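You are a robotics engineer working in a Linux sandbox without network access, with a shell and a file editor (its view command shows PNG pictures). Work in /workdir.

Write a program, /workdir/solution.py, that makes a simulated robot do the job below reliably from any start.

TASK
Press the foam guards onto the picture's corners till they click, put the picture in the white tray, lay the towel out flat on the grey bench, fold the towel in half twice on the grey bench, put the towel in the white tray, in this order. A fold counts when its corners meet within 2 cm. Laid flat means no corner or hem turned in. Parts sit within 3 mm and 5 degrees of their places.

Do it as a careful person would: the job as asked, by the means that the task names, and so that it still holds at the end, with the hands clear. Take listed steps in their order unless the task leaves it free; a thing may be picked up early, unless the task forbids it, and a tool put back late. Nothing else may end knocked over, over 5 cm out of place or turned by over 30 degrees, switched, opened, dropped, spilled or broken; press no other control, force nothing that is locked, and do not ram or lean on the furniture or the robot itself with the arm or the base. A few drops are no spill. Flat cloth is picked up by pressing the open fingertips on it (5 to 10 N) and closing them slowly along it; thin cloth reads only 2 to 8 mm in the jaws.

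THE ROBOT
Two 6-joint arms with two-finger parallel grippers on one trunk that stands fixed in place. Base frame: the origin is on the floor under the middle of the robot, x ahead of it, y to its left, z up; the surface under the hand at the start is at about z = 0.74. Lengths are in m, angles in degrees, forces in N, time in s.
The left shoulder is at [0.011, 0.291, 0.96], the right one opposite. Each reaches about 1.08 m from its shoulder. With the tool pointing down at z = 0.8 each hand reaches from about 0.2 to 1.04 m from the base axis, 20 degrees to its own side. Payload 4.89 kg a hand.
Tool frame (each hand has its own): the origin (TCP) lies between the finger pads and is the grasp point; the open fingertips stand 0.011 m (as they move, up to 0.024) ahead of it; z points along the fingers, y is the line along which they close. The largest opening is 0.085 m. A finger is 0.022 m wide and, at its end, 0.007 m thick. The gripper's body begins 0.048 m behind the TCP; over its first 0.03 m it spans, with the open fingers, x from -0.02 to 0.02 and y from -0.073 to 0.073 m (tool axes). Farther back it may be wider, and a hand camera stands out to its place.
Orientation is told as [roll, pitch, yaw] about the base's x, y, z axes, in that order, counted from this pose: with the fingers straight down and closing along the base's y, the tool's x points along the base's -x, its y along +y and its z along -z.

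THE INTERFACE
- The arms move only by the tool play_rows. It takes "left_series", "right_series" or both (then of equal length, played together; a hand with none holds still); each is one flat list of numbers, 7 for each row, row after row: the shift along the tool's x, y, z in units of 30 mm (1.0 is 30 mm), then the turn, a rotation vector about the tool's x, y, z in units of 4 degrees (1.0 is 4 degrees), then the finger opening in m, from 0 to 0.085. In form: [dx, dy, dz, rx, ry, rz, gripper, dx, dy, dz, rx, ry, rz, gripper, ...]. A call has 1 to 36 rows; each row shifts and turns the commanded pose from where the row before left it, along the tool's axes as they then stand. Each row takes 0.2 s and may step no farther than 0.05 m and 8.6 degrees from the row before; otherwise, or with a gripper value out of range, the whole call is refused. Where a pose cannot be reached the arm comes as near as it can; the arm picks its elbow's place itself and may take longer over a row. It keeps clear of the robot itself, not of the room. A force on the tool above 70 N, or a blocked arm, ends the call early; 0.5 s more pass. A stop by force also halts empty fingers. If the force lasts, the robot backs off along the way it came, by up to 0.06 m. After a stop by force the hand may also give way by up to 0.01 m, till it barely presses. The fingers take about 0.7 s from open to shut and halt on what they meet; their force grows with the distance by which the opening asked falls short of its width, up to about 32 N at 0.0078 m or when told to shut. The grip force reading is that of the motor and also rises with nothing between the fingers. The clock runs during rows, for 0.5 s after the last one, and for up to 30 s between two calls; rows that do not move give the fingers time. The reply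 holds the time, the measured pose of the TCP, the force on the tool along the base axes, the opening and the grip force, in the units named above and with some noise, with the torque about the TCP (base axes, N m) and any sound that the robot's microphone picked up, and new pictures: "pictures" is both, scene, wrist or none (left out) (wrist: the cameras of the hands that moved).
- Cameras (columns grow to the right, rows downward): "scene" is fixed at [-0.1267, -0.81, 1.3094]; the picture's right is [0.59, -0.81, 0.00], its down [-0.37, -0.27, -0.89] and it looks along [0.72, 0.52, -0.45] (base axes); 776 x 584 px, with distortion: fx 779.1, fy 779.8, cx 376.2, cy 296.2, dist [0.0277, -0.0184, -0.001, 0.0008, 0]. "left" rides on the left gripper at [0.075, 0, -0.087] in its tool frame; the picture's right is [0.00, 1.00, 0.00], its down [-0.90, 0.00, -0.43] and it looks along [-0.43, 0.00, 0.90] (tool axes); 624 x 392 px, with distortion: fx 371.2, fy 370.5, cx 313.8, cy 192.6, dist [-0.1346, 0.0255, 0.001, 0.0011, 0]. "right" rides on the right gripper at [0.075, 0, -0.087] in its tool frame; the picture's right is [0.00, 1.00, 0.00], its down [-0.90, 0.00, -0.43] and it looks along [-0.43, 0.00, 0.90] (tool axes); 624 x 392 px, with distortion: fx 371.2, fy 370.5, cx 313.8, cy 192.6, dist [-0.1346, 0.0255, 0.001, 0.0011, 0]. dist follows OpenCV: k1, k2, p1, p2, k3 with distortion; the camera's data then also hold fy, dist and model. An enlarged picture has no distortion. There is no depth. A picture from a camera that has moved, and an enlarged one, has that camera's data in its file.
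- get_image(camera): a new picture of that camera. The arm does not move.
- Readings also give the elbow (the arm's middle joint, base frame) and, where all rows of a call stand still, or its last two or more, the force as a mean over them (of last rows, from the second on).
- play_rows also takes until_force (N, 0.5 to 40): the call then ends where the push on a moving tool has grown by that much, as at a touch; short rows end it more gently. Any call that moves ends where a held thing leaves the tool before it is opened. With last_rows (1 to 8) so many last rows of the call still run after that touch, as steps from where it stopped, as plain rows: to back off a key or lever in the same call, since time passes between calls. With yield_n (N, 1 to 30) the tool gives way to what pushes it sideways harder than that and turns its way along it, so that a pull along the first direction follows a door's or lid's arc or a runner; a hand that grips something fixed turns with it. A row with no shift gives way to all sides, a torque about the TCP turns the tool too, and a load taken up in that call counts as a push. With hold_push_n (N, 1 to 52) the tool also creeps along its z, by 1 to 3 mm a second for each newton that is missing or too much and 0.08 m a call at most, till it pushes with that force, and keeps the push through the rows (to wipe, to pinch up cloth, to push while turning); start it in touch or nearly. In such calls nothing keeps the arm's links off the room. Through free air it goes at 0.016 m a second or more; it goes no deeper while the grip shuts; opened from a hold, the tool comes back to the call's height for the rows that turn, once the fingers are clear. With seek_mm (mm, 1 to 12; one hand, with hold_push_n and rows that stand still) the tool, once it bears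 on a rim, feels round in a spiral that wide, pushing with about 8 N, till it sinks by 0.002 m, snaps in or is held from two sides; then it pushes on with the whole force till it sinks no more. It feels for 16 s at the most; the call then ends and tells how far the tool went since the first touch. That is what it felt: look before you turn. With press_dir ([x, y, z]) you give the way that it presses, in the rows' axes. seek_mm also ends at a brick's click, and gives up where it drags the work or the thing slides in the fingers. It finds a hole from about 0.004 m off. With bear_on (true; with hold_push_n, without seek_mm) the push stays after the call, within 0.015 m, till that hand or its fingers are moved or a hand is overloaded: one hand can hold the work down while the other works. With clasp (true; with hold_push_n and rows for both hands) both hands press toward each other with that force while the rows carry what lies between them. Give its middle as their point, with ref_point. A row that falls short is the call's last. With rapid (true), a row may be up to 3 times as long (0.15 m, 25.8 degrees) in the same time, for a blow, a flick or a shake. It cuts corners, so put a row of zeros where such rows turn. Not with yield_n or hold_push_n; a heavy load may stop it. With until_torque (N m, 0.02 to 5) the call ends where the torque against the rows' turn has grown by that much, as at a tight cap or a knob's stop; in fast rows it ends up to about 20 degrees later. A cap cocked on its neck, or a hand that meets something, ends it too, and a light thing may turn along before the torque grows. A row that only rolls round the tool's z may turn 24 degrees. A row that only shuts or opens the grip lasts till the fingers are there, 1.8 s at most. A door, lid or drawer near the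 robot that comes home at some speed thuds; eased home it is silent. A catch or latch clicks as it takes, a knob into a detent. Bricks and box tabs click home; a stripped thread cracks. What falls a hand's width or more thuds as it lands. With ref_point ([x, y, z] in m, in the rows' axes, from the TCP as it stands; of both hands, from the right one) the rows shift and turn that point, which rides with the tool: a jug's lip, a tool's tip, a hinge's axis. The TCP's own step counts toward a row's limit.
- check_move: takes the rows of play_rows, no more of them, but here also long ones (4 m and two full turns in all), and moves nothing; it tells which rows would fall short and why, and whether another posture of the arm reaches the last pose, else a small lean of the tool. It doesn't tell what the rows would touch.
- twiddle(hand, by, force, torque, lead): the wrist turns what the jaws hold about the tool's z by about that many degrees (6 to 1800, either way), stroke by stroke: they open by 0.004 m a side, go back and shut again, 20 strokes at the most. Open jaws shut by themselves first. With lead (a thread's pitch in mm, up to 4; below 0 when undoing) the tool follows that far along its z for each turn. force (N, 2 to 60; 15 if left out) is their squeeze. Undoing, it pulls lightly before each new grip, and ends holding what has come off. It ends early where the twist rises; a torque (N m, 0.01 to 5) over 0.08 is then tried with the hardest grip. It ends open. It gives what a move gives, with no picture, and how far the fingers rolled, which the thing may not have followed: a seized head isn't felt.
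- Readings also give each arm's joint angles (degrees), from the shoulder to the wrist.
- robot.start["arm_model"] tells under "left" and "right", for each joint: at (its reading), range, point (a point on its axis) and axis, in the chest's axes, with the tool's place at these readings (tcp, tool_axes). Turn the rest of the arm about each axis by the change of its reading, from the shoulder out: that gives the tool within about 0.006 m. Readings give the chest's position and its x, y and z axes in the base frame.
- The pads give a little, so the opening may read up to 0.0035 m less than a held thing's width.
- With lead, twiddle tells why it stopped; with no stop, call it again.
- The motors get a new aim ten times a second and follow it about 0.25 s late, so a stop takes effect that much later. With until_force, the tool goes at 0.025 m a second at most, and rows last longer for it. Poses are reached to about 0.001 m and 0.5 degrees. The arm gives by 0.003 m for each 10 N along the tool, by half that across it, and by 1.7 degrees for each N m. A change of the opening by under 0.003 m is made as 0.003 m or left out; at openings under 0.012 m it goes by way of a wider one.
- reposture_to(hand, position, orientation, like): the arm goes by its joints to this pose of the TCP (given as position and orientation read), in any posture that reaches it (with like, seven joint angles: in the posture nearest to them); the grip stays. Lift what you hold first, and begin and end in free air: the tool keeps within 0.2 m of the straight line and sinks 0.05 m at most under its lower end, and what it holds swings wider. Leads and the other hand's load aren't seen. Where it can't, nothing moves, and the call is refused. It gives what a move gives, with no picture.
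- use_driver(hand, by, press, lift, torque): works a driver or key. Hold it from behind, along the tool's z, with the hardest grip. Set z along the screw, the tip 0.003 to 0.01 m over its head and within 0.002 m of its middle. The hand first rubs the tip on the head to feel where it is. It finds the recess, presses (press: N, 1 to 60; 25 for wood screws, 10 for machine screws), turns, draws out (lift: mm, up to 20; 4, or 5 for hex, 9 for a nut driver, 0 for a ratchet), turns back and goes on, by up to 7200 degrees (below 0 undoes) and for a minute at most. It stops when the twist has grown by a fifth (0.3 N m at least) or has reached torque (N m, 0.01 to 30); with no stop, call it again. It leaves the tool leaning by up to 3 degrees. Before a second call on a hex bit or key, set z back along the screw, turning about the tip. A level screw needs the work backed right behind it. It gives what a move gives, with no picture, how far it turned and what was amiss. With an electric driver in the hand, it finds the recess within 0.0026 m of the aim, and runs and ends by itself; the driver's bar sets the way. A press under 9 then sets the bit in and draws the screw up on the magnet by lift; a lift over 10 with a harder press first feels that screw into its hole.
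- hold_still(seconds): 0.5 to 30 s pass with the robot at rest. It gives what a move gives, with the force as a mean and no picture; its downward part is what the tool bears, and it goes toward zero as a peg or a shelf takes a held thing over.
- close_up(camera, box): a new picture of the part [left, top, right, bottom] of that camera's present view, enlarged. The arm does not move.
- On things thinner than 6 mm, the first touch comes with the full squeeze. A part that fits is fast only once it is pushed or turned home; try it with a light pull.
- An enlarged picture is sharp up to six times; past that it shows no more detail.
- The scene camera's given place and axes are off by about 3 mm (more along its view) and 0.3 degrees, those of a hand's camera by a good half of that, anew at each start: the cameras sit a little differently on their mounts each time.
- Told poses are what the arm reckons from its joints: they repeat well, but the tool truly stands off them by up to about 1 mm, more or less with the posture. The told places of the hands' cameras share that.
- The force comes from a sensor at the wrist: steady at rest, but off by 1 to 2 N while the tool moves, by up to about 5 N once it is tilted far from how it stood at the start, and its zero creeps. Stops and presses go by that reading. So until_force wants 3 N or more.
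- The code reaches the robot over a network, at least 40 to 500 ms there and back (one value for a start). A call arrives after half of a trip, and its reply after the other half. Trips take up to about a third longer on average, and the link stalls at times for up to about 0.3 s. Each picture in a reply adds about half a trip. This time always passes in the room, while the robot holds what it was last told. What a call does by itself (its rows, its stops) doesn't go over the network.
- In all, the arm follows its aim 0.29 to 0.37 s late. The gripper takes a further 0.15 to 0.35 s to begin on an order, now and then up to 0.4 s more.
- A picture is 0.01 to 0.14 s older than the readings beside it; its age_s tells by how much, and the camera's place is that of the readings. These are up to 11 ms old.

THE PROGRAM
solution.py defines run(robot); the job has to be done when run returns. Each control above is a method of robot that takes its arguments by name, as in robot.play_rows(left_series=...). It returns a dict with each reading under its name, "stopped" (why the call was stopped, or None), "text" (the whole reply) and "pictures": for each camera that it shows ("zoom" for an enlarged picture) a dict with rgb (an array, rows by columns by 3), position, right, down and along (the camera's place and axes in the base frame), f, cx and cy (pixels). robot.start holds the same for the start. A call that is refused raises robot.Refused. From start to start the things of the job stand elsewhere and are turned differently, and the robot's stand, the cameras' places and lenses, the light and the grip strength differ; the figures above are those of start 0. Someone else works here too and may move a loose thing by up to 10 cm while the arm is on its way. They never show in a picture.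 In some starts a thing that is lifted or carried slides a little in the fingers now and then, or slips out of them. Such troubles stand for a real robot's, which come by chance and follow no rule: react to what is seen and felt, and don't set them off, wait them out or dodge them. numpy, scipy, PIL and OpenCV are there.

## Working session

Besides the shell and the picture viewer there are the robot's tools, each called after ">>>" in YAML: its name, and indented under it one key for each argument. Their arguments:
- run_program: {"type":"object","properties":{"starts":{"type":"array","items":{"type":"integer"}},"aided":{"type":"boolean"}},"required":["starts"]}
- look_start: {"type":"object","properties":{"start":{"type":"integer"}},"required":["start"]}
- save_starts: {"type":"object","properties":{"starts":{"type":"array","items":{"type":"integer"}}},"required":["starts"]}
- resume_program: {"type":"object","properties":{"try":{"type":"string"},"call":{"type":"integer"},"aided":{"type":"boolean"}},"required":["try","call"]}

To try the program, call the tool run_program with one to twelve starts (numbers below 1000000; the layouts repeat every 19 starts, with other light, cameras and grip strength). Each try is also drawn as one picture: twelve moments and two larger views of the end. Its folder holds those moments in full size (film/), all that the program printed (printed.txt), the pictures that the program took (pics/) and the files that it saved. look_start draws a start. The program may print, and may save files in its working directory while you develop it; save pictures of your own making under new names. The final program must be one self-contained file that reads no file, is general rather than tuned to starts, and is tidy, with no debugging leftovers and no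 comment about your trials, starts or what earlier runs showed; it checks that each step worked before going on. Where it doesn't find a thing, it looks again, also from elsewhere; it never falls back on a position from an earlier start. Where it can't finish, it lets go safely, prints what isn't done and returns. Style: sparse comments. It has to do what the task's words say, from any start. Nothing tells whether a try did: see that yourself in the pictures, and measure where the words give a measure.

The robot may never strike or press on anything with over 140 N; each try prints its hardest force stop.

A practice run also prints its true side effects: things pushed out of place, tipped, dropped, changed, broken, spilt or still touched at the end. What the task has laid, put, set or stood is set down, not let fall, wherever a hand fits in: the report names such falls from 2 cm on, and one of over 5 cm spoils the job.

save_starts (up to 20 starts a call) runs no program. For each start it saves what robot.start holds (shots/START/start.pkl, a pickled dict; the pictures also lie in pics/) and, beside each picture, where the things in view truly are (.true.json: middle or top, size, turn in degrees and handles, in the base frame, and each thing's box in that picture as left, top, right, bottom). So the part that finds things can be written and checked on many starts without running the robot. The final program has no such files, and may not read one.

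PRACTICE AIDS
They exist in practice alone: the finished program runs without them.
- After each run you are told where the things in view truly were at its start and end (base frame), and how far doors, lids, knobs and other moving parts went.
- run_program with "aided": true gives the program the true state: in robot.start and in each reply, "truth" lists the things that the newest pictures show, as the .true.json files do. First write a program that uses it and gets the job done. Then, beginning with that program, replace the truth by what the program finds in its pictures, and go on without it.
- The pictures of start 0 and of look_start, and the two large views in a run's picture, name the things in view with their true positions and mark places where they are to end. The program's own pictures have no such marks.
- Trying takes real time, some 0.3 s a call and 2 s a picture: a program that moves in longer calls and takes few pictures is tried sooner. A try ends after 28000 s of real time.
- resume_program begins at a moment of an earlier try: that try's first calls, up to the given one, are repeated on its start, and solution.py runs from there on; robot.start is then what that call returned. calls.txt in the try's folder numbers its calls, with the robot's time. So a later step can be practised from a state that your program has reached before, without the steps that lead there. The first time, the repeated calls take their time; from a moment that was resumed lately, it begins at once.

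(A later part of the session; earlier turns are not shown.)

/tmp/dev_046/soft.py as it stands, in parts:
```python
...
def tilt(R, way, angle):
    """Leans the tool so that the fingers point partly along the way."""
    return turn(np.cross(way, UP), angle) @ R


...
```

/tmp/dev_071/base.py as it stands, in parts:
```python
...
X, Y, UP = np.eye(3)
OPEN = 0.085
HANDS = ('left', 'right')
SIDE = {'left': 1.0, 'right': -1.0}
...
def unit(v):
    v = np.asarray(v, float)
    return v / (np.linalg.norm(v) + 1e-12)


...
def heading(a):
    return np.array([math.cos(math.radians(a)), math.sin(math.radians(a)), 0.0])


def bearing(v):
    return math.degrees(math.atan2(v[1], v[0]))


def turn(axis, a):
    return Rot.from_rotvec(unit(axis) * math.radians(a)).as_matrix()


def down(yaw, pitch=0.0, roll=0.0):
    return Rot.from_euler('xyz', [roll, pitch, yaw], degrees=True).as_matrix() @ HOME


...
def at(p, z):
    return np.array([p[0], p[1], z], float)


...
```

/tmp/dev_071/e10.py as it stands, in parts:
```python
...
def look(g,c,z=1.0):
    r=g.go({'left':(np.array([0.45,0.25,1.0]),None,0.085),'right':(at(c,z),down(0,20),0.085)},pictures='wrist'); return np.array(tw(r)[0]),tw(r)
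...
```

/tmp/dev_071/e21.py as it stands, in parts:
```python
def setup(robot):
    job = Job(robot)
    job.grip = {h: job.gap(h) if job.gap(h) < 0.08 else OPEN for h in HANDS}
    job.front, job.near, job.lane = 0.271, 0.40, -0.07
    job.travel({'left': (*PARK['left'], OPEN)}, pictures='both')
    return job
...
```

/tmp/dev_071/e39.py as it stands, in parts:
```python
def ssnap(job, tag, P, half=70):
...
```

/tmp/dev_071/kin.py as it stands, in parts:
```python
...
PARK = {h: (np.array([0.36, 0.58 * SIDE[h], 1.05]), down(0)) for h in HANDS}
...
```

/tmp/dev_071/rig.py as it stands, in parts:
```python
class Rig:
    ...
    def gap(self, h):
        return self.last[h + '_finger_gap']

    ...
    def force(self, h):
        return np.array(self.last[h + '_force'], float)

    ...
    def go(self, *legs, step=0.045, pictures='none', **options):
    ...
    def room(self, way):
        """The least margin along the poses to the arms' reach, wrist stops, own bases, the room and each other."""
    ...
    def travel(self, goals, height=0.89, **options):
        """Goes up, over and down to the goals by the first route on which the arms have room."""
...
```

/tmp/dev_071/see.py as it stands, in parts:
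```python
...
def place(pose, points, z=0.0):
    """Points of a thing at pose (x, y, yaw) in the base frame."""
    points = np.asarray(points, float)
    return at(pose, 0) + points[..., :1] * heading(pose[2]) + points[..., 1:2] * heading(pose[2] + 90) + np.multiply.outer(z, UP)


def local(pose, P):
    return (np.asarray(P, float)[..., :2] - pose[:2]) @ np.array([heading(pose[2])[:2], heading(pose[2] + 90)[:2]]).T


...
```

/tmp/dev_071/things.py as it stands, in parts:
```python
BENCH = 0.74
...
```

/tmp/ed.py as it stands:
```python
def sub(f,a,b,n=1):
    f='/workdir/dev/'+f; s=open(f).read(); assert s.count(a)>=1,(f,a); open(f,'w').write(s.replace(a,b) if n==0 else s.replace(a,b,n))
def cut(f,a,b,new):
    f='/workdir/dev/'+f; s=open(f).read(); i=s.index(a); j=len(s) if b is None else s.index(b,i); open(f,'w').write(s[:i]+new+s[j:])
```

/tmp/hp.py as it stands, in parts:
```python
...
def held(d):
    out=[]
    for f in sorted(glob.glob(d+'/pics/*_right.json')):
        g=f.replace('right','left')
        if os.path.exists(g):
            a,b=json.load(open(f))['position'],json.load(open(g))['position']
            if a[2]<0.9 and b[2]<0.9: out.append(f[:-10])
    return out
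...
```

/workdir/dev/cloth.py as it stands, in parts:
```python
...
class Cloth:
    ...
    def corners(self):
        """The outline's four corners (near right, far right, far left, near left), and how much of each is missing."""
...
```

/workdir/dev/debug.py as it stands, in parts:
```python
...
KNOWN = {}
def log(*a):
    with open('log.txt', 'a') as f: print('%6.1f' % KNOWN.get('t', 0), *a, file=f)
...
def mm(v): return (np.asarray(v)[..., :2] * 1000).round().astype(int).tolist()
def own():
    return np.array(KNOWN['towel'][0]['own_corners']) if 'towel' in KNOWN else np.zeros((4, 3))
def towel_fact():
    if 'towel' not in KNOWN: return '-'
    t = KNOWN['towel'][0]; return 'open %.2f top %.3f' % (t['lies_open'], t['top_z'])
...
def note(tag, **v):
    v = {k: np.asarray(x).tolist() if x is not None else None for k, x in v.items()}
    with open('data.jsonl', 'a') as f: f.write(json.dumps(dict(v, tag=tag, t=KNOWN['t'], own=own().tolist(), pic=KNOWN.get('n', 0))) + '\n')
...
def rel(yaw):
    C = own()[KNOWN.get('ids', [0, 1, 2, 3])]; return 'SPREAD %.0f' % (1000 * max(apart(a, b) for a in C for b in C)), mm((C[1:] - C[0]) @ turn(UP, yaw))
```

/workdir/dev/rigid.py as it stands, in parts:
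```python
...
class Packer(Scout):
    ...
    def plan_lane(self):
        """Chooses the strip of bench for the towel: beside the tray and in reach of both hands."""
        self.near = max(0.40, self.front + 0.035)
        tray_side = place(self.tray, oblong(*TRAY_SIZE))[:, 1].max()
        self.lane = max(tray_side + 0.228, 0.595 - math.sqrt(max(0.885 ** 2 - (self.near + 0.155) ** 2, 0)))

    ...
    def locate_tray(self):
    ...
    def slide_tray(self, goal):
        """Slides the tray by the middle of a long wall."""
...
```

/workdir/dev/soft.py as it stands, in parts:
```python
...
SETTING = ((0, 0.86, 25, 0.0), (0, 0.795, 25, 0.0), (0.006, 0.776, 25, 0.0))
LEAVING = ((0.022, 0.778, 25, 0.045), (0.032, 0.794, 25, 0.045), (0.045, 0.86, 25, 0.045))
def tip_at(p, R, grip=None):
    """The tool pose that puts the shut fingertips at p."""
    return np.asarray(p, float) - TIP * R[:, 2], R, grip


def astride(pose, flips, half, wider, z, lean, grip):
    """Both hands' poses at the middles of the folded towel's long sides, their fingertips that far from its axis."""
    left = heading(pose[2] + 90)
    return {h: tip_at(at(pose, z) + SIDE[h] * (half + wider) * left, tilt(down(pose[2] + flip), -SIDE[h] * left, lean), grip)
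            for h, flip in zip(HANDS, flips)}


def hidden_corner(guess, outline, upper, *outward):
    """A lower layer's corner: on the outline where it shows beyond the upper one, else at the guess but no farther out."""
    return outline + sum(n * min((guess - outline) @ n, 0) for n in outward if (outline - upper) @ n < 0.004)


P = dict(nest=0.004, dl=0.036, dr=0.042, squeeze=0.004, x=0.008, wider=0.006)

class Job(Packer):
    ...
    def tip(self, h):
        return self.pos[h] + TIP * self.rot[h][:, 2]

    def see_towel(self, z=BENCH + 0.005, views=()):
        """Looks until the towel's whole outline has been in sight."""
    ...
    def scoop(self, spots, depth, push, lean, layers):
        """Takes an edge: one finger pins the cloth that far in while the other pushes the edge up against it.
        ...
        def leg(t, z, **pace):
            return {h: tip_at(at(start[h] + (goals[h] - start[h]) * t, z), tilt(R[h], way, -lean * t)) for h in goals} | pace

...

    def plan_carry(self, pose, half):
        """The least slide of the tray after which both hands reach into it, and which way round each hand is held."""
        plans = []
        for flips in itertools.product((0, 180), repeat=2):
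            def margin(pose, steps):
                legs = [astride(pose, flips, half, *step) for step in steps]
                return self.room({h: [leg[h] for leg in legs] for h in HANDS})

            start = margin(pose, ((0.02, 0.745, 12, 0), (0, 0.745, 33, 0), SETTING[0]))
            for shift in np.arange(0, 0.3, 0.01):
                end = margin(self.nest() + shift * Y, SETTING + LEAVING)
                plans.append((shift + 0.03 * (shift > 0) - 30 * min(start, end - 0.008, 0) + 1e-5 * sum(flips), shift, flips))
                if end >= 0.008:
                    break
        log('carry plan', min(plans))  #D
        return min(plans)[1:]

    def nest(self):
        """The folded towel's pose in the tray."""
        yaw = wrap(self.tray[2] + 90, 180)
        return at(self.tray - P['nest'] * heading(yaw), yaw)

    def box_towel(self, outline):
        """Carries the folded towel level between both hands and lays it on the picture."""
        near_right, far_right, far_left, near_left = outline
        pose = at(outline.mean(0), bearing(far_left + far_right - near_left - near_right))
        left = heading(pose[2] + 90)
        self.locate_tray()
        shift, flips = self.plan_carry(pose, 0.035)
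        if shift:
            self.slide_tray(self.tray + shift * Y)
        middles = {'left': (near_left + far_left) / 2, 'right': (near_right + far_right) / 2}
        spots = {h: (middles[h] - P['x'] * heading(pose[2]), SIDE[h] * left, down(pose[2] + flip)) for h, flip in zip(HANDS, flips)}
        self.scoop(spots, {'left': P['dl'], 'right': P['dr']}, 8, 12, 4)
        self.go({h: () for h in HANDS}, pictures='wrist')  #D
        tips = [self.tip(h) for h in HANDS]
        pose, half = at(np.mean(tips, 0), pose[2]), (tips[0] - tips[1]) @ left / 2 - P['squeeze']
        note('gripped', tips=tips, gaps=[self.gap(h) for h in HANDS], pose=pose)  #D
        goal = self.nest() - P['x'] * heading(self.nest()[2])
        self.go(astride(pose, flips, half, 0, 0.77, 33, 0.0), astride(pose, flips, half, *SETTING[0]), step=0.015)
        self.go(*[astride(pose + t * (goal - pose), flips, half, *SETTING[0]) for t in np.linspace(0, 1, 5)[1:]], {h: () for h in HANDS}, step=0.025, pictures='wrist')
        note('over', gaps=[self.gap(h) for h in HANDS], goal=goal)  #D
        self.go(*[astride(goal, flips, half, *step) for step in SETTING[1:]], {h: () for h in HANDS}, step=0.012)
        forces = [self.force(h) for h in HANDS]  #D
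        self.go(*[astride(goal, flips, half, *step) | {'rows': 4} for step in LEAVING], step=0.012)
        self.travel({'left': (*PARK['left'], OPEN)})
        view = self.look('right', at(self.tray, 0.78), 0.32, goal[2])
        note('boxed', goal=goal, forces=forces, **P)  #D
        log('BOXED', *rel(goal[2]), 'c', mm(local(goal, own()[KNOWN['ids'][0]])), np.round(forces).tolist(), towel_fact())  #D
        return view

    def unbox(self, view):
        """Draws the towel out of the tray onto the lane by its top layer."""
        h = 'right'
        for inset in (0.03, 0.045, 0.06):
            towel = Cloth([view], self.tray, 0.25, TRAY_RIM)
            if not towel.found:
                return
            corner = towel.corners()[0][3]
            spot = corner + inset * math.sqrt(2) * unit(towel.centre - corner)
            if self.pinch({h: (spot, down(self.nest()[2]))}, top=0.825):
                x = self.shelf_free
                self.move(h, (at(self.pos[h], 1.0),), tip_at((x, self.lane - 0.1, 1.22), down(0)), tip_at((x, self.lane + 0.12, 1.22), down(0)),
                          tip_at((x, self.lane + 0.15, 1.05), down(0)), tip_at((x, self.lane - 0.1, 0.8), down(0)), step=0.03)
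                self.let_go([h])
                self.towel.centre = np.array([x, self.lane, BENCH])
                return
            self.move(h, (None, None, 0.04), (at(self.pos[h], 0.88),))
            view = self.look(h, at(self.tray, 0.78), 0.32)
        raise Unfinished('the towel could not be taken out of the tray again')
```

```bash
cd /workdir; cat dev/scout.py dev/main.py dev/e40.py dev/e41.py dev/e21.py dev/e39.py; cat /tmp/d2.py
```

```text
def eye(P, rise, yaw, slant=0.0):
    """The tool pose from which the hand's camera sees P clear of the fingers, from that much higher."""
    R = down(yaw, 17.5 - slant)
    return P + rise * (UP - math.tan(math.radians(slant)) * heading(yaw)) - R @ LENS, R, OPEN


class Scout(Rig):
    """Adds looking with the hands' cameras."""

    def __init__(self, robot):
        super().__init__(robot)
        self.white = dict.fromkeys(HANDS)
        self.mount = {h: np.zeros(6) for h in HANDS}

    def view(self, h):
        if h not in (self.last.get('pictures') or {}):
            self.move(h, (), pictures='wrist')
        view = View(self.last['pictures'][h], self.measured(h), self.gap(h), self.white[h], self.mount[h])
        self.white[h] = view.white
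        return view

    def look(self, h, P, rise, yaw=None, slant=0):
        if yaw is None:
            yaw = lean_and_yaw(self.rot[h])[1]
            yaw = yaw if self.ease(h, eye(P, rise, yaw, slant)) >= 0 else bearing(P - BASE[h])
        ways = sorted(itertools.product((0, 12, 24, 36), range(-150, 181, 30)), key=lambda w: w[0] + abs(w[1]) / 4)
        poses = [eye(P, rise, yaw + swing, slant + lean) for lean, swing in ways]
        pose = next((p for p in poses if p[0][0] < 0.92 and self.ease(h, p) >= 0), None)
        goals = {h: pose or max(poses, key=lambda p: self.ease(h, p))}
        if apart(self.pos[OTHER[h]], P) < min(0.4, apart(PARK[OTHER[h]][0], P) - 0.02):
            goals[OTHER[h]] = PARK[OTHER[h]]
        self.travel(goals, height=0.86, pictures='wrist')
        return self.view(h)

    def calibrate(self, h, guards, top):
        """Finds how the camera sits on its mount from the guards' apparent shifts between views."""
        middle, yaw = at(np.mean(guards, 0), top), wrap(lean_and_yaw(self.rot[h])[1], 90)
        rows, spots = [], []
        for swing, rise in ((0, 0.2), (90, 0.28), (170, 0.2), (-90, 0.2)):
            view = self.look(h, middle, rise, yaw + swing * SIDE[h])
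            for k, guard in enumerate(guards):
                pose, agree = fit_guard([view], guard, top, (0.008, 0.005, 0.003, 0.0015))
                if agree > 0.7:
                    ray = at(pose, top) - view.c
                    flat = (np.eye(3) - np.outer(ray, UP) / ray[2])[:2]
                    rows.append(np.c_[-flat @ view.A.T, -flat @ np.cross(view.A, ray).T, np.kron(np.eye(len(guards))[k], np.eye(2))])
                    spots.append(pose[:2] - guard[:2])
        if len(rows) >= 6:
            J, shift = np.vstack(rows), np.concatenate(spots)
            doubt = np.r_[0.002, 0.002, 0.003, [0.003] * 3, [0.1] * 2 * len(guards)]
            weight = np.ones(len(shift))
            for _ in range(4):
                fit = np.linalg.solve(J.T @ (J * weight[:, None]) + np.diag((0.0004 / doubt) ** 2), J.T @ (weight * shift))
                weight = 1 / (1 + ((shift - J @ fit) / 0.001) ** 2)
            self.mount[h] += fit[:6]
            log('mount', h, len(rows), (fit[:6] * 1000).round(1), 'rms %.2f' % (1000 * np.std(shift - J @ fit)), [miss(self, 'corner guard', g + [*fit[6 + 2 * k:8 + 2 * k], 0], 360) for k, g in enumerate(guards)])  #D
def run(robot):
    job = Job(robot)
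    try:
        job.survey()
        job.fit_guards()
        job.slide_board(clearing=True)
        job.box_picture()
        corners = job.lay_flat()
        job.fold_lengthwise(corners)
        job.box_towel(job.fold_across(corners))
        job.restore_board()
    except Unfinished as e:
        print('Not done:', e)
    job.travel(PARK, pictures='both')
import traceback
def run(robot):
    job = Job(robot)
    def attempt(*steps):
        try:
            for step in steps: step()
        except Unfinished as e: log('FAIL', e); print('FAIL', e)
        except Exception: log('CRASH', traceback.format_exc()[-600:]); print('CRASH')
    def towel():
        for n in range(V[0]):
            if KNOWN['t'] > V[1]: break
            corners, (near, far) = job.lay_flat()
            pairs = job.fold_lengthwise(corners, far)
            outline = pairs and job.fold_across(pairs, near)
            if outline is None: continue
            rng = np.random.default_rng(int(KNOWN['t'] * 1000))
            P.update(nest=rng.choice((-0.006, 0.008)), dl=rng.choice((0.028, 0.04)), dr=rng.choice((0.04, 0.048)), squeeze=rng.choice((-0.003, 0.005)), x=rng.choice((-0.01, 0.008, 0.025)))
            view = job.box_towel(outline)
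            if job.tray_home is not None: job.slide_tray(job.tray_home)
            if n < V[0] - 1 and KNOWN['t'] < V[1] - 30:
                job.unbox(job.look('right', at(job.tray, 0.78), 0.32, 0))
    attempt(job.survey, job.fit_guards, lambda: job.slide_board(True), job.box_picture, towel)
    attempt(job.restore_board)
    job.travel(PARK, pictures='both')
V = (4, 1000)
exec_src = None
def run(robot):
    job = setup(robot); KNOWN['scene'] = job.last['pictures']['scene']
    job.look('right', (0.55, -0.45, 0.75), 0.45, 0)
    t = KNOWN['white tray'][0]; job.tray = np.array([*t['centre'][:2], t['yaw']])
    job.front = KNOWN['grey bench'][0]['top'][0] - 0.4; job.plan_lane(); job.towel = namedtuple('T', 'centre')(np.array([job.near + 0.1, job.lane + 0.07, 0.75]))
    outline = job.see_towel(BENCH + 0.012).corners()[0]; KNOWN['ids'] = np.argsort(own()[:, 2]).tolist()
    job.slide_tray(job.tray + 0.05 * Y)
    view = job.box_towel(outline)
    job.slide_tray(job.tray_home)
    job.unbox(job.look('right', at(job.tray, 0.78), 0.32, 0))
    corners, (near, far) = job.lay_flat()
    pairs = job.fold_lengthwise(corners, far)
    outline = pairs and job.fold_across(pairs, near)
def setup(robot):
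    job = Job(robot)
    job.grip = {h: job.gap(h) if job.gap(h) < 0.08 else OPEN for h in HANDS}
    job.front, job.near, job.lane = 0.271, 0.40, -0.07
    job.travel({'left': (*PARK['left'], OPEN)}, pictures='both')
    return job
def snap(job, tag, box=(180, 60, 460, 300)):
    z = job.robot.close_up(camera='left', box=list(box))['pictures']['zoom']['rgb']
    KNOWN.setdefault('snaps', []).append(cv2.putText(cv2.resize(np.ascontiguousarray(z[::-1, ::-1, :3]), (392, 336), interpolation=cv2.INTER_AREA), tag, (4, 18), 0, 0.6, (255, 255, 0), 2))
    S = KNOWN['snaps'] + [KNOWN['snaps'][0] * 0] * (-len(KNOWN['snaps']) % 4)
    cv2.imwrite('snaps.png', np.vstack([np.hstack(S[i:i + 4]) for i in range(0, len(S), 4)])[..., ::-1])
def ssnap(job, tag, P, half=70):
    pic = job.robot.start['pictures'].get('scene') or KNOWN['scene']
    d = np.array(P) - pic['position']; u = pic['cx'] + pic['f'] * (d @ pic['right']) / (d @ pic['along']); v = pic['cy'] + pic['f'] * (d @ pic['down']) / (d @ pic['along'])
    u, v = int(np.clip(u, half * 1.3, 775 - half * 1.3)), int(np.clip(v, half, 583 - half))
    r = job.robot.close_up(camera='scene', box=[int(u - half * 1.25), v - half, int(u + half * 1.25), v + half]); absorb(r) if 't' in r else None
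    z = r['pictures']['zoom']['rgb']
    KNOWN.setdefault('snaps', []).append(cv2.putText(cv2.resize(np.ascontiguousarray(z[..., :3]), (375, 300), interpolation=cv2.INTER_AREA), tag, (4, 18), 0, 0.6, (255, 255, 0), 2))
    S = KNOWN['snaps'] + [KNOWN['snaps'][0] * 0] * (-len(KNOWN['snaps']) % 4)
    cv2.imwrite('snaps.png', np.vstack([np.hstack(S[i:i + 4]) for i in range(0, len(S), 4)])[..., ::-1])
def run(robot):
    job = setup(robot); KNOWN['scene'] = job.last['pictures']['scene']
    job.look('right', (0.55, -0.45, 0.75), 0.45, 0)
    t = KNOWN['white tray'][0]; job.tray = np.array([*t['centre'][:2], t['yaw']])
    job.front = KNOWN['grey bench'][0]['top'][0] - 0.4; job.plan_lane(); job.towel = namedtuple('T', 'centre')(np.array([job.near + 0.1, job.lane + 0.07, 0.75]))
    for xl, xr, dl, dr, squeeze, lean, film in V:
        near_right, far_right, far_left, near_left = job.see_towel(BENCH + 0.012).corners()[0]
        y0 = bearing(far_left - near_left); e, w = heading(y0), heading(y0 + 90)
        C = own(); order = KNOWN.setdefault('order', np.argsort(C[:, 2])); a = (C[order[1:]] - C[order[0]]) @ turn(UP, y0)
        mid = (near_left + far_right) / 2
        def shot(tag):
            job.go({'left': (), 'right': ()}, pictures='wrist'); C = own()[order]
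            log(tag, [job.gap(h) for h in HANDS], ((C[0] - at(near_left, BENCH)) @ turn(UP, y0) * 1000).round(), ((C[1:] - C[0]) @ turn(UP, y0) * 1000).round().astype(int).tolist())
            if film: ssnap(job, tag, at(mid, 0.80))
        edge = unit(far_right - near_right)
        spots = {'left': (near_left + (xl or 0) * e, w, down(y0)), 'right': (near_right + edge * (xr - (near_right - near_left) @ e), -w, down(y0))}
        if xl is None:
            h = 'right'; job.scoop({h: spots[h]}, dr, 8, 12, 4); job.move(h, (None, None, 0.0)); T, R = job.tip(h), job.rot[h]
            def one(dy, z, l): return tip_at(at(T + dy * w, z), tilt(R, w, l))
            job.move(h, one(0.003, 0.78, lean / 2), one(0.02, 0.83, lean), one(0.03, 0.89, lean), step=0.015); shot('up')
            job.move(h, one(0.07, 0.89, lean), one(0.07, 0.855, lean), one(0.055, 0.83, lean), step=0.015); shot('touch')
            job.move(h, one(0.02, 0.78, lean / 2), one(0, 0.75, 0), step=0.015); shot('down')
            job.move(h, (job.pos[h] + 0.006 * UP, None, 0.04), (), ()); job.move(h, (job.pos[h] - 0.04 * w + 0.012 * UP,), (job.pos[h] - 0.06 * w + 0.08 * UP,), step=0.012); shot('free')
            C = own(); D = (C[order[1:]] - C[order[0]]) @ turn(UP, y0)
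            log('V one', (xr, dr, lean), 'from', mm(a), 'DELTA', mm(D - a), spread()[0], (C[order, 2] * 1000).round(), towel_fact()); continue
        job.scoop(spots, dl, 8, 12, 4)
        job.go({h: (None, None, 0.0) for h in HANDS}); shot('gripped')
        T, R = {h: job.tip(h) for h in HANDS}, dict(job.rot)
        def both(z, q, l, dx=0): return {h: tip_at(at(T[h] - SIDE[h] * w * q / 2 + dx * e, z), tilt(R[h], -SIDE[h] * w, l)) for h in HANDS}
        log('room', job.room({h: [p[:2]] for h, p in both(0.86, squeeze, lean).items()}), apart(T['left'], T['right']))
        job.go(both(0.77, squeeze, lean), both(0.87, squeeze, lean), step=0.015); shot('up')
        job.go(both(0.87, squeeze, lean, 0.05), both(0.87, squeeze, lean), both(0.77, squeeze, lean), both(0.748, 0, 0), step=0.015); shot('down')
        job.go({h: (job.pos[h] + 0.006 * UP, None, 0.04) for h in HANDS}, {h: () for h in HANDS} | {'rows': 2})
        job.go({h: (job.pos[h] + SIDE[h] * 0.04 * w + 0.012 * UP,) for h in HANDS}, {h: (job.pos[h] + SIDE[h] * 0.06 * w + 0.08 * UP,) for h in HANDS}, step=0.012); shot('free')
        C = own(); D = (C[order[1:]] - C[order[0]]) @ turn(UP, y0)
        log('V', (xl, xr, dl, dr, squeeze, lean), 'from', mm(a), 'DELTA', mm(D - a), spread()[0], (C[order, 2] * 1000).round(), towel_fact())
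        job.travel({'left': (*PARK['left'], OPEN)})
V = ((None, 0.1, 0, 0.05, 0, 0, 1), (None, 0.1, 0, 0.05, 0, 30, 1), (None, 0.08, 0, 0.035, 0, 15, 1))
import sys; sys.path.insert(0,'/tmp')
from d import *
for c in cycles(*sys.argv[1:]):
    if 'boxed' not in c: continue
    G,O,B=c['gripped'],c['over'],c['boxed']
    def st(n,pose,z0): return ' '.join('(%4.0f %3.0f %3.0f)'%(*L(c,n['C'][k]-pose,pose[2]),(n['C'][k][2]-z0)*1000) for k in (0,3))
    print(c['name'].ljust(7),'F2',st(c['F2'],G['pose'],0.74),'G',st(G,G['pose'],0.74),'O',st(O,O['goal'],0.86),'B',st(B,B['goal'],0.772),'S%2.0f'%sp(B['C']),'l%d r%d q%d x%d'%tuple(1000*B[k] for k in('dl','dr','squeeze','x')),'h%.0f'%(500*np.linalg.norm(G['tips'][0]-G['tips'][1])),(G['gaps']*1000).round(),B['forces'][:,2].round())
```

```bash
cd /workdir; python3 /tmp/d2.py 073; cat /tmp/d.py; cat /tmp/bp.py
```

```text
073_22  F2 ( -78  59   3) ( -79  62  20) G ( -62  59   3) ( -68  57  41) O ( -67  56 -38) ( -74  53  22) B ( -69  55   2) ( -75  65  17) S23 l40 r48 q-3 x25 h33 [ 8. 13.] [8. 9.]
073_22  F2 ( -92  68   3) ( -99  67  28) G ( -86  65   3) ( -95  62  30) O ( -66  65 -50) ( -85  67   3) B ( -78  61   3) ( -93  64  35) S27 l40 r40 q5 x8 h37 [12. 10.] [1. 1.]
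073_22  F2 (-100  62   4) ( -95  59  31) G ( -97  62   4) ( -91  58  33) O (-107   6 -95) ( -89  54  -9) B (-109   4  -4) ( -89  59  24) S73 l28 r40 q5 x8 h43 [7. 9.] [1. 6.]
073_28  F2 ( -91  76   3) ( -93  63  21) G ( -70  76   4) ( -88  60  23) O ( -68  72 -42) ( -85  62   6) B ( -74  76   3) ( -86  63  17) S29 l40 r40 q-3 x8 h35 [ 9. 13.] [1. 3.]
073_28  F2 (-108  62   3) (-114  59  30) G (-106  61   3) (-111  58  32) O ( -35  36 -106) ( -94  55 -34) B ( -48  37 -10) (-108  47  16) S61 l28 r40 q-3 x-10 h41 [ 7. 10.] [-0.  8.]
073_28  F2 ( -91  67   3) ( -93  58  28) G ( -70  64   3) ( -90  55  28) O ( -60  58 -53) ( -84  57   3) B ( -60  60   5) ( -94  55  28) S34 l40 r48 q5 x8 h31 [ 8. 14.] [-1.  0.]
073_33  F2 ( -93  66   3) ( -92  68  25) G ( -91  65   3) ( -89  67  26) O ( -94   3 -91) ( -86  60  -6) B (-100  -1   1) ( -91  65  19) S72 l40 r40 q5 x8 h37 [ 8. 11.] [1. 1.]
073_33  F2 ( -90  71   4) ( -94  67  28) G ( -82  69   9) ( -90  63  33) O ( -74  57 -37) ( -85  59  -2) B ( -76  59   3) ( -84  68  27) S19 l40 r40 q5 x8 h35 [ 8. 11.] [1. 2.]
073_33  F2 (-109  67   3) (-108  56  22) G (-103  66   3) (-103  56  22) O ( -90  57 -47) ( -92  61 -19) B ( -97  56   3) ( -97  60  24) S19 l40 r48 q5 x-10 h32 [12. 16.] [ 1. -1.]
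073_38  F2 ( -75  56   3) ( -77  55  30) G ( -73  57   3) ( -72  54  35) O ( -75  17 -92) ( -74  45  21) B ( -84   3 -17) ( -92  27  11) S36 l28 r48 q-3 x25 h36 [ 8. 15.] [ 3. 15.]
073_38  F2 (-116  52   3) (-110  53  22) G (-113  54   3) (-106  55  21) O ( -74  22 -95) ( -74  45 -62) B ( -72  26 -18) ( -85  46   9) S30 l28 r48 q-3 x-10 h39 [ 8. 16.] [0. 8.]
073_40  F2 ( -93  63   4) ( -91  45  21) G ( -87  67   4) ( -89  48  21) O ( -59  56 -79) ( -85  41 -28) B ( -69  64   3) ( -89  45  22) S28 l28 r48 q-3 x8 h37 [17. 14.] [5. 4.]
073_40  F2 ( -93  67   4) ( -92  55  21) G ( -87  71   5) ( -87  59  23) O (-120  20 -94) ( -83  60  -4) B (-121  25  -7) ( -86  59  17) S74 l28 r40 q-3 x8 h40 [ 8. 12.] [2. 7.]
073_42  F2 ( -81  67   5) ( -75  54  28) G ( -76  67   5) ( -74  52  30) O (-104  14 -112) ( -70  50   0) B (-104  16 -25) ( -76  55  26) S75 l28 r40 q5 x25 h41 [ 9. 14.] [ 8. 15.]
073_42  F2 (-119  50   3) ( -99  71  23) G (-114  49   3) ( -93  70  27) O (-116   1 -89) ( -91  67   0) B (-116   2   2) ( -87  77  18) S80 l40 r48 q5 x-10 h32 [ 9. 15.] [1. 2.]
073_42  F2 ( -96  62   4) ( -87  53  23) G ( -92  59   7) ( -84  50  24) O ( -89  48 -39) ( -83  46  -9) B ( -89  55   3) ( -85  50  23) S17 l28 r48 q-3 x8 h36 [ 9. 14.] [1. 1.]
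073_45  F2 ( -97  59   3) ( -92  62  26) G ( -96  59   4) ( -87  62  29) O ( -92   3 -90) ( -89  50   7) B ( -96  -0  -1) ( -90  61  19) S69 l28 r40 q5 x8 h42 [ 8. 10.] [1. 5.]
073_45  F2 ( -80  52   3) ( -71  64  28) G ( -79  52   3) ( -67  63  29) O (-100  -8 -105) ( -67  53  12) B (-100  -4 -14) ( -66  62  20) S75 l28 r40 q5 x25 h42 [ 8. 13.] [ 1. 10.]
073_45  F2 (-110  62   4) (-111  63  29) G (-105  63   4) (-107  63  29) O ( -85  56 -72) ( -93  52 -43) B ( -90  57  13) ( -82  53  39) S16 l40 r40 q-3 x-10 h36 [ 8. 10.] [1. 8.]
073_46  F2 (-101  68   3) ( -90  65  21) G ( -94  66   3) ( -82  60  36) O ( -96  30 -88) ( -82  55   8) B ( -95  32   1) ( -84  56  16) S47 l40 r48 q5 x8 h32 [11. 12.] [2. 0.]
073_46  F2 (-100  60   3) ( -91  57  21) G ( -91  65   3) ( -82  62  21) O ( -70  60 -64) ( -80  60 -16) B ( -75  65   3) ( -85  58  19) S24 l40 r48 q-3 x8 h34 [12. 10.] [2. 1.]
073_49  F2 ( -95  66   3) ( -92  65  22) G ( -85  66   3) ( -88  63  23) O (-106  -2 -104) ( -76  63 -11) B (-111  -5 -19) ( -88  55  10) S84 l40 r40 q5 x8 h36 [ 8. 10.] [-1. -0.]
073_49  F2 ( -96  76   3) ( -88  63  22) G ( -84  76   9) ( -84  63  26) O ( -76  69 -33) ( -83  58   1) B ( -93  63   3) ( -94  57  22) S16 l40 r40 q-3 x8 h36 [10. 12.] [2. 1.]
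073_54  F2 (-110  65   3) (-111  66  28) G (-102  65   4) (-106  65  30) O ( -95  51 -46) (-103  58 -12) B ( -93  55   3) ( -97  65  27) S24 l40 r48 q5 x-10 h30 [ 8. 14.] [0. 0.]
073_54  F2 (-116  65   3) (-111  61  26) G (-109  64   4) (-107  57  28) O ( -72  53 -83) ( -98  62 -30) B ( -74  48   6) (-105  51  24) S40 l28 r48 q-3 x-10 h33 [ 9. 14.] [-0.  3.]
073_54  F2 ( -76  64   4) ( -68  63  21) G ( -69  64   4) ( -59  64  21) O ( -72  52 -38) ( -66  58   5) B ( -74  54   0) ( -72  65  20) S17 l40 r48 q-3 x25 h32 [ 8. 10.] [4. 5.]
import sys,json,glob,numpy as np
np.set_printoptions(suppress=True,linewidth=220)
def rot(a): a=np.radians(a); return np.array([[np.cos(a),-np.sin(a)],[np.sin(a),np.cos(a)]])
def cycles(*runs):
    out=[]
    for d in [x for a in runs for x in sorted(glob.glob('/workdir/runs/%s_start*'%a))]:
        try: N=[json.loads(l) for l in open(d+'/data.jsonl')]
        except Exception: continue
        c=None
        for n in N:
            n={k:(np.array(v) if isinstance(v,list) else v) for k,v in n.items()}
            if n['tag']=='flat':
                c={'name':d.split('/')[-1][:3]+'_'+d.split('start')[1],'dir':d}; out.append(c); e=n['corners'][1]+n['corners'][2]-n['corners'][0]-n['corners'][3]; c['yaw']=np.degrees(np.arctan2(e[1],e[0])); c['ids']=n['ids']
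            if c is None: continue
            n['C']=n['own'][c['ids']]; tag=n['tag']
            if tag in('took','held'): tag+='2' if 'F1left' in c else '1'
            c[tag]=n
    return out
def L(c,v,yaw=None): return (np.asarray(v,float)[...,:2]@rot(c['yaw'] if yaw is None else yaw))*1000
def sp(C): return max(np.linalg.norm((a-b)[:2]) for a in C for b in C)*1000
def f(v): return ' '.join('(%3.0f %3.0f)'%tuple(x) for x in np.reshape(v,(-1,2)))
if __name__=='__main__':
  for c in cycles(*sys.argv[1:]):
    s=c['name'].ljust(8)+'%5.0f '%c['flat']['t']+c['flat']['hem'][0]
    if 'F1left' in c:
        C=c['F1left']['C']; s+=' F1 '+f(L(c,[C[1]-C[0],C[2]-C[3]]))
    if 'F2' in c:
        C=c['F2']['C']; s+=' F2 '+f(L(c,C[1:]-C[0]))+' S%2.0f'%sp(C)
    if 'boxed' in c:
        B=c['boxed']; s+=' d '+f(L(c,B['C'][1:]-B['C'][0],B['goal'][2])-L(c,C[1:]-C[0],c['gripped']['pose'][2]))+' S%2.0f'%sp(B['C'])+' n%d l%d r%d q%d x%d'%tuple(1000*B[k] for k in('nest','dl','dr','squeeze','x'))+' g%.0f %.0f'%tuple(c['over']['gaps']*1000)
    print(s)
import sys,cv2,os; sys.path.insert(0,'/tmp')
from d import *
M=np.array([[0,1,0],[-0.9027,0,-0.4302],[-0.4302,0,0.9027]])
def tipof(f):
    p=json.load(open(f)); R=np.array([p['right'],p['down'],p['along']]).T@M; return np.array(p['position'])+R@np.array([-0.075,0,0.1105])
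def stem(c,tag,d=0):
    S=sorted({f[:f.rindex('_')+1] for f in glob.glob(c['dir']+'/pics/*.png')})
    base,off={'flat':('held1',-1),'held1':('held1',0),'F1':('held1',1),'held2':('held2',0),'F2':('held2',1),'gripped':('gripped',0),'over':('gripped',1),'boxed':('gripped',2)}[tag]
    k=min((sum(np.linalg.norm(tipof(x+h+'.json')-t) for h,t in zip(('left','right'),c[base]['tips'])),i) for i,x in enumerate(S) if os.path.exists(x+'left.json') and os.path.exists(x+'right.json'))[1]
    return S[k+off+d]
def mont(ims,w=4):
    ims=ims+[ims[0]*0]*(-len(ims)%w); cv2.imwrite('/workdir/pics/m.png',np.vstack([np.hstack(ims[i:i+w]) for i in range(0,len(ims),w)]))
if __name__=='__main__':
    C=[c for c in cycles(sys.argv[1]) if 'boxed' in c]; ims=[]
    for k in map(int,sys.argv[2:]):
        c=C[k]
        for tag,h,box in (('F2','right',(160,10,470,290)),('gripped','left',(120,50,504,392)),('over','left',(120,50,504,392)),('boxed','right',(130,0,500,330))):
            im=cv2.imread(stem(c,tag)+h+'.png'); im=cv2.resize(im[box[1]:box[3],box[0]:box[2]],(370,330))
            cv2.putText(im,'%d %s %s'%(k,c['name'],tag),(4,18),0,0.55,(0,255,255),2); ims.append(im)
    mont(ims)
```

```bash
cd /workdir; cat dev/kin.py; cat dev/things.py | head -30; tail -30 runs/073_start33/log.txt | cut -c1-220
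```

```text
BASE = {h: np.array([0.06, 0.42 * SIDE[h], 0.96]) for h in HANDS}
SHELF_SETBACK, SHELF_UNDERSIDE, BENCH_DEPTH = 0.445, 1.35, 0.8
PARK = {h: (np.array([0.36, 0.58 * SIDE[h], 1.05]), down(0)) for h in HANDS}


def norm(v):
    return np.linalg.norm(v, axis=-1, keepdims=True)


def dot(a, b):
    return np.sum(a * b, -1, keepdims=True)


def arm_shape(h, p, R):
    """For tool poses (N x 3, N x 3 x 3): the spare reach, the last joint's angle and capsules round the links."""
    s, shoulder = -SIDE[h], BASE[h]
    x, y, z = R[..., 0], R[..., 1], R[..., 2]
    wrist = p - 0.242 * z
    d = wrist - shoulder
    rho = np.maximum(np.hypot(d[:, 0], d[:, 1]), 0.135)
    a = np.arctan2(d[:, 1], d[:, 0]) - s * np.arcsin(0.134 / rho)
    f = np.stack([np.cos(a), np.sin(a), 0 * a], -1)
    n = np.cross(UP, f)
    u = np.cross(z, n)
    u /= norm(u) + 1e-9
    knuckle = wrist - 0.1 * u
    n = n * s
    span = knuckle - 0.134 * n - shoulder
    D = norm(span)
    slope = np.arctan2(span[:, 2:], dot(span, f)) + np.arccos(np.clip((0.425 ** 2 + D ** 2 - 0.392 ** 2) / (0.85 * D), -1, 1))
    elbow = shoulder + 0.425 * (np.cos(slope) * f + np.sin(slope) * UP)
    roll = np.degrees(np.arctan2(dot(np.cross(-x, u), z), dot(-x, u)))[:, 0]
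    lens = p + 0.075 * x - 0.087 * z
    links = [(shoulder + 0.138 * n, elbow + 0.138 * n, 0.055), (shoulder - 0.1 * UP + 0 * n, shoulder + 0.138 * n, 0.06),
             (elbow + 0.02 * n, elbow + 0.147 * n, 0.055), (elbow + 0.007 * n, knuckle - 0.127 * n, 0.04),
             (knuckle - 0.147 * n, knuckle, 0.04), (knuckle - 0.01 * u, wrist + 0.01 * u, 0.04),
             (wrist - 0.02 * z, p - 0.09 * z, 0.043), (lens, lens - 0.02 * x - 0.03 * z, 0.025),
             (p - 0.055 * z - 0.04 * y, p - 0.055 * z + 0.04 * y, 0.025), (p - 0.055 * z, p + 0.01 * z, 0.02)]
    return 0.817 - D[:, 0], roll, links


def last_joint(h, p, R):
    return arm_shape(h, p[None], R[None])[1][0]


def capsule_gap(a, b):
    (p, p1, r), (q, q1, s) = a, b
    u, v, w = p1 - p, q1 - q, p - q
    uu, uv, vv, uw, vw = dot(u, u), dot(u, v), dot(v, v), dot(u, w), dot(v, w)
    i = np.clip((uv * vw - vv * uw) / (uu * vv - uv * uv + 1e-12), 0, 1)
    j = np.clip((uv * i + vw) / vv, 0, 1)
    i = np.clip((uv * j - uw) / uu, 0, 1)
    return norm(w + i * u - j * v)[:, 0] - r - s


def headroom(link, front):
    """How far a link stays from the shelf over the bench and from the wall behind it."""
    a, b, radius = link
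    x, _, z = (a - front * X + np.linspace(0, 1, 5)[:, None, None] * (b - a)).T
    return np.minimum(np.maximum(SHELF_SETBACK - x, SHELF_UNDERSIDE - z), BENCH_DEPTH - x).min() - radius
BENCH = 0.74
BOARD_TOP, BOARD_SIZE = BENCH + 0.014, (0.22, 0.34)
TRAY_FLOOR, TRAY_RIM, TRAY_SIZE = BENCH + 0.004, BENCH + 0.055, (0.23, 0.29)
FRAME_SIZE, FRAME_HEIGHT, BAR, GLASS = (0.17, 0.13), 0.02, 0.018, 0.006
GUARD_HEIGHT, GUARD_CAP, GUARD_GRIP = 0.019, 0.008, 0.0105
GUARD_TOPS = np.array([BOARD_TOP, BENCH, BOARD_TOP + FRAME_HEIGHT]) + GUARD_HEIGHT
GUARD = np.array([[-24, -24], [24, -24], [24, 5], [5, 5], [5, 24], [-24, 24]]) / 1000


def sides(outline, top, foot, trim):
    edges = []
    for a, b in zip(outline, np.roll(outline, -1, 0)):
        edges.append((a + unit(b - a) * trim, b - unit(b - a) * trim, top, foot))
    return edges


def rings(size, *bands):
    return [(oblong(size[0] + 2 * out, size[1] + 2 * out), label) for out, label in bands]


def fit_frame(views, pose, foot=BOARD_TOP):
    top = foot + FRAME_HEIGHT
    outer = sides(oblong(*FRAME_SIZE), top, foot, 0.036)
    inner = sides(oblong(FRAME_SIZE[0] - 2 * BAR, FRAME_SIZE[1] - 2 * BAR)[::-1], top, top - 0.005, 0.003)
    pose, agree = refine(views, 'rusty', pose, outer + inner, (0.006, 0.004), 0.15, 'plain')
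    return refine(views, 'rusty', pose, outer, (0.002, 0.002), 0.15, 'plain')[0], agree


def find_frame(views, centre, half, foot=BOARD_TOP):
    chart = Chart(views, centre, half, 0.003, foot + 0.016)
 714.9 pinch [(0.0051, [-7, 9], 0), (0.0043, [-16, -4], 1)]
 720.6 taut 0.227 [0.0043, 0.0041]
 743.6 flat? area 0.1220 [-0. -4.  0. -1.] [3. 1. 3. 3.] [[[-1, 0]], [[-3, 3]], [[-1, 0]], [[-2, -2]]] open 1.00 top 0.748
 757.1 scoop [(0.0067, 0.7412), (0.0073, 0.7417)]
 769.5 FOLD1 [0, 0] [4, 9] seen [[1, 3], [-3, 10]]
 781.7 scoop [(0.0092, 0.7431), (0.0081, 0.7448)]
 795.1 FOLD2 SPREAD 8 [[0, 0], [-4, 4], [-4, -4]] seen [-1, 3] open 0.26 top 0.774
 799.7 carry plan (0.0, 0.0, (0, 0))
 811.3 scoop [(0.0084, 0.7467), (0.0108, 0.7463)]
 834.9 BOXED SPREAD 19 [[3, 11], [1, 19], [-8, 9]] c [-76, 59] [[2.0, 0.0, 1.0], [-0.0, 0.0, 2.0]] open 0.22 top 0.816
 848.2 pinch [(0.0065, [-28, 4], 2)]
 854.9   ! 265 right hand out of reach, approached as far as the arm can: row 29 (row 29: joint 3 at its end (1 is at the shoulder); short by 0.017 m and 0.0 degrees)
 878.6 edge 1.54 False [[694, 58], [633, 184]] [66, 46] of 14 best 1.54
 894.8 pinch [(0.0092, [-66, -80], 3), (0.0119, [-127, 46], 3)]
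 900.4 taut 0.167 [0.0081, 0.0059]
 924.0 flat? area 0.0548 [ -50. -175.  -30. -243.] [5. 7. 8. 3.] [[[0, -1]], [[162, 17]], [[167, -23]], [[-3, -1]]] open 0.47 top 0.772
 924.0 edge 1.18 True [[660, 135], [660, -118]] [-1, -1] of 22 best 1.18
 946.9 pinch [(0.0076, [-9, 2], 1), (0.0059, [-17, -7], 0)]
 952.3 taut 0.228 [0.0049, 0.0043]
 969.2 flat? area 0.1222 [-4. -4.  4. -0.] [3. 2. 3. 1.] [[[1, 3]], [[-3, 0]], [[-2, 1]], [[-2, -3]]] open 1.00 top 0.747
 979.3 scoop [(0.0059, 0.7416), (0.0073, 0.7417)]
 991.6 FOLD1 [1, -2] [0, 14] seen [[-1, -6], [-6, 8]]
1003.4 scoop [(0.0111, 0.7429), (0.0073, 0.7444)]
1018.6 FOLD2 SPREAD 15 [[0, -2], [-5, 3], [1, -11]] seen [4, -7] open 0.27 top 0.774
1023.4 carry plan (0.0, 0.0, (0, 0))
1035.6 scoop [(0.0124, 0.7459), (0.0159, 0.7463)]
1058.4 BOXED SPREAD 19 [[-1, 2], [3, 19], [0, 4]] c [-97, 56] [[1.0, -0.0, 1.0], [-1.0, 0.0, -1.0]] open 0.22 top 0.808
1061.2 restore [-137. -150.] 0.3 (-2.1 -0.1 0.0)
1077.6 restore [  -1. -151.] -0.2 (-3.4 -0.1 0.4)
1091.9 restore [-2. -5.] -0.1 (-3.4 -0.1 0.4)
```

```bash
cd /workdir; cat /tmp/ed.py; cat > /tmp/p1.py <<'E'
exec(open('/tmp/ed.py').read())
cut('soft.py','def astride(','def hidden_corner','''def astride(pose, flips, holds, wider, z, lean, grip):
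    """Both hands' poses at the folded towel's long sides, their fingertips at the holds or that much wider."""
    left = heading(pose[2] + 90)
    return {h: tip_at(place(pose, hold, z) + SIDE[h] * wider * left, tilt(down(pose[2] + flip), -SIDE[h] * left, lean), grip)
            for h, flip, hold in zip(HANDS, flips, holds)}


''')
sub('soft.py',"P = dict(nest=0.004, dl=0.036, dr=0.042, squeeze=0.004, x=0.008, wider=0.006)","P = dict(nest=0.0, dl=0.048, dr=0.04, squeeze=0.0, xl=0.045, xr=0.15, lean=12, push=8, carry=25, low=0.776)")
cut('soft.py','    def plan_carry(','    def nest(','''    def plan_carry(self, pose, holds):
        """The least slide of the tray after which both hands reach into it, and which way round each hand is held."""
        plans = []
        for flips in itertools.product((0, 180), repeat=2):
            def margin(pose, steps):
                legs = [astride(pose, flips, holds, *step) for step in steps]
                return self.room({h: [leg[h] for leg in legs] for h in HANDS})

            start = margin(pose, ((0.02, 0.745, 12, 0), (0, 0.745, 33, 0), SETTING[0]))
            for shift in np.arange(0, 0.3, 0.01):
                end = margin(self.nest() + shift * Y, SETTING + LEAVING)
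                plans.append((shift + 0.03 * (shift > 0) - 30 * min(start, end - 0.008, 0) + 1e-5 * sum(flips), shift, flips))
                if end >= 0.008:
                    break
        log('carry plan', min(plans))  #D
        return min(plans)[1:]

''')
cut('soft.py','    def box_towel(','    def unbox(','''    def box_towel(self, outline, bottom):
        """Carries the folded towel level between both hands and lays it on the picture; bottom is the lowest layer's corner."""
        near_right, far_right, far_left, near_left = outline
        pose = at(outline.mean(0), bearing(far_left + far_right - near_left - near_right))
        along, left = heading(pose[2]), heading(pose[2] + 90)
        edges = {'left': near_left + P['xl'] * unit(far_left - near_left), 'right': near_right + P['xr'] * unit(far_right - near_right)}
        depth = {'left': P['dl'] + np.clip((edges['left'] - bottom) @ left, 0, 0.02), 'right': P['dr']}
        self.locate_tray()
        shift, flips = self.plan_carry(pose, [local(pose, edges[h] - SIDE[h] * depth[h] * left) for h in HANDS])
        if shift:
            self.slide_tray(self.tray + shift * Y)
        self.scoop({h: (edges[h], SIDE[h] * left, down(pose[2] + flip)) for h, flip in zip(HANDS, flips)}, depth, P['push'], P['lean'], 4)
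        self.go({h: () for h in HANDS}, pictures='wrist')  #D
        holds = [local(pose, self.tip(h) - SIDE[h] * P['squeeze'] * left) for h in HANDS]
        note('gripped', tips=[self.tip(h) for h in HANDS], gaps=[self.gap(h) for h in HANDS], pose=pose)  #D
        film(self, 'gripped', pose)  #D
        goal = self.nest()
        self.go(astride(pose, flips, holds, 0, 0.77, 33, 0.0), astride(pose, flips, holds, *SETTING[0]), step=0.015)
        self.go(*[astride(pose + t * (goal - pose), flips, holds, *SETTING[0]) for t in np.linspace(0, 1, 5)[1:]], {h: () for h in HANDS}, step=0.025, pictures='wrist')
        note('over', gaps=[self.gap(h) for h in HANDS], goal=goal)  #D
        film(self, 'over', goal)  #D
        self.go(*[astride(goal, flips, holds, *step) for step in SETTING[1:]], {h: () for h in HANDS}, step=0.012)
        forces = [self.force(h) for h in HANDS]  #D
        film(self, 'set', goal)  #D
        self.go(*[astride(goal, flips, holds, *step) | {'rows': 4} for step in LEAVING], step=0.012)
        film(self, 'left', goal)  #D
        self.travel({'left': (*PARK['left'], OPEN)})
        view = self.look('right', at(self.tray, 0.78), 0.32, goal[2])
        note('boxed', goal=goal, forces=forces, **P)  #D
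        log('BOXED', *rel(goal[2]), 'c', mm(local(goal, own()[KNOWN['ids'][0]])), np.round(forces).tolist(), towel_fact())  #D
        return view

''')
E
python3 /tmp/p1.py
cat >> dev/debug.py <<'E'
def film(job, tag, pose):
    if KNOWN.get('film'):
        job.go({h: () for h in HANDS}, pictures='wrist'); C = own()[KNOWN['ids']]
        log('  ', tag, [job.gap(h) for h in HANDS], [round(job.force(h)[2]) for h in HANDS], 'L1', mm(local(pose, C[0])), round(C[0, 2] * 1000 - 740), ((C[1:] - C[0]) @ turn(UP, pose[2]) * 1000).round().astype(int).tolist(), 'tip', mm(local(pose, job.tip('left'))))
        ssnap(job, tag, at(pose, job.tip('left')[2]))
E
grep -n "def place\|def local\|def oblong\|def tip_lead\|def ramp" -A4 dev/see.py dev/things.py | head -50
cat > dev/e42.py <<'E'
def run(robot):
    job = setup(robot); KNOWN['scene'] = job.last['pictures']['scene']; KNOWN['film'] = 1
    job.look('right', (0.55, -0.45, 0.75), 0.45, 0)
    t = KNOWN['white tray'][0]; job.tray = np.array([*t['centre'][:2], t['yaw']])
    job.front = KNOWN['grey bench'][0]['top'][0] - 0.4; job.plan_lane(); job.towel = namedtuple('T', 'centre')(np.array([job.near + 0.1, job.lane + 0.07, 0.75]))
    outline = job.see_towel(BENCH + 0.012).corners()[0]; KNOWN['ids'] = np.argsort(own()[:, 2]).tolist()
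    log('START', P, *rel(bearing(outline[2] - outline[3])), mm(outline - own()[KNOWN['ids'][0]]))
    view = job.box_towel(outline, own()[KNOWN['ids'][0]])
    KNOWN['snaps'].append(cv2.resize(np.ascontiguousarray(job.last['pictures']['right']['rgb'][:340, 100:525, :3]), (375, 300)))
    cv2.imwrite('snaps.png', np.hstack(KNOWN['snaps'])[..., ::-1])
E
cat > /tmp/b.sh <<'E'
#!/bin/bash
# b.sh exp "python lines"
cd /workdir; echo "$2" > dev/par.py; dev/lab.sh e21 $1 par
E
chmod +x /tmp/b.sh; /tmp/b.sh e42 "P.update()"
```

```text
def sub(f,a,b,n=1):
    f='/workdir/dev/'+f; s=open(f).read(); assert s.count(a)>=1,(f,a); open(f,'w').write(s.replace(a,b) if n==0 else s.replace(a,b,n))
def cut(f,a,b,new):
    f='/workdir/dev/'+f; s=open(f).read(); i=s.index(a); j=len(s) if b is None else s.index(b,i); open(f,'w').write(s[:i]+new+s[j:])
dev/see.py:4:def ramp(x, low, high):
dev/see.py-5-    return np.clip((x - low) / (high - low), 0, 1).astype(np.float32)
dev/see.py-6-
dev/see.py-7-
dev/see.py:8:def oblong(a, b):
dev/see.py-9-    return np.array([[a, b], [-a, b], [-a, -b], [a, -b]]) / 2
dev/see.py-10-
dev/see.py-11-
dev/see.py:12:def place(pose, points, z=0.0):
dev/see.py-13-    """Points of a thing at pose (x, y, yaw) in the base frame."""
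dev/see.py-14-    points = np.asarray(points, float)
dev/see.py-15-    return at(pose, 0) + points[..., :1] * heading(pose[2]) + points[..., 1:2] * heading(pose[2] + 90) + np.multiply.outer(z, UP)
dev/see.py-16-
--
dev/see.py:18:def local(pose, P):
dev/see.py-19-    return (np.asarray(P, float)[..., :2] - pose[:2]) @ np.array([heading(pose[2])[:2], heading(pose[2] + 90)[:2]]).T
dev/see.py-20-
dev/see.py-21-
dev/see.py:22:def tip_lead(gap):
dev/see.py-23-    """How far the fingertips stand ahead of the TCP."""
dev/see.py-24-    return 0.011 + 0.05715 * (math.sqrt(1 - ((gap / 2 - 0.0049) / 0.05715) ** 2) - 0.753)
dev/see.py-25-
dev/see.py-26-
```

>>> resume_program:
  try: "073_start33"
  call: 115
  aided: true

```text
start 33: the program crashed; ended at 395 s after 9 calls; force stops 0; side effects: hand towel is still touched; picture: runs/074_start33/film.png
truly, at the start (base frame, m): corner guard middle [0.509, 0.252, 0.763], turned -81.0 degrees; corner guard middle [0.584, 0.263, 0.763], turned -81.0 degrees; corner guard middle [0.525, 0.153, 0.763], turned -81.0 degrees; corner guard middle [0.6, 0.165, 0.763], turned -81.0 degrees; picture middle [0.718, 0.234, 0.764], turned -81.0 degrees; white tray top [0.473, -0.414, 0.744], turned -62.0 degrees; towel middle [0.461, -0.009, 0.761], its own corners [[0.4, -0.034, 0.743], [0.51, -0.11, 0.743], [0.515, 0.109, 0.776], [0.309, 0.013, 0.744]], 30% lying open; grey bench top [0.67, -0.12, 0.74], turned -90.0 degrees; picture board middle [0.641, 0.222, 0.749], turned -81.0 degrees; white tray middle [0.473, -0.414, 0.767], turned -62.0 degrees
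truly, at the end (base frame, m): picture middle [0.471, -0.411, 0.754], turned -152.0 degrees; towel middle [0.491, 0.069, 0.754], its own corners [[0.401, 0.126, 0.755], [0.399, 0.121, 0.752], [0.406, 0.115, 0.743], [0.398, 0.123, 0.784]], 22% lying open; grey bench top [0.67, -0.12, 0.74], turned -90.0 degrees; picture board middle [0.471, 0.328, 0.749], turned -81.0 degrees; white tray middle [0.473, -0.414, 0.767], turned -62.0 degrees
Traceback (most recent call last):
  File "solution.py", line 1558, in run
    view = job.box_towel(outline, own()[KNOWN['ids'][0]])
  File "solution.py", line 1500, in box_towel
    film(self, 'gripped', pose)  #D
    ~~~~^^^^^^^^^^^^^^^^^^^^^^^
  File "solution.py", line 119, in film
    ssnap(job, tag, at(pose, job.tip('left')[2]))
    ^^^^^
NameError: name 'ssnap' is not defined. Did you mean: 'snap'?
```

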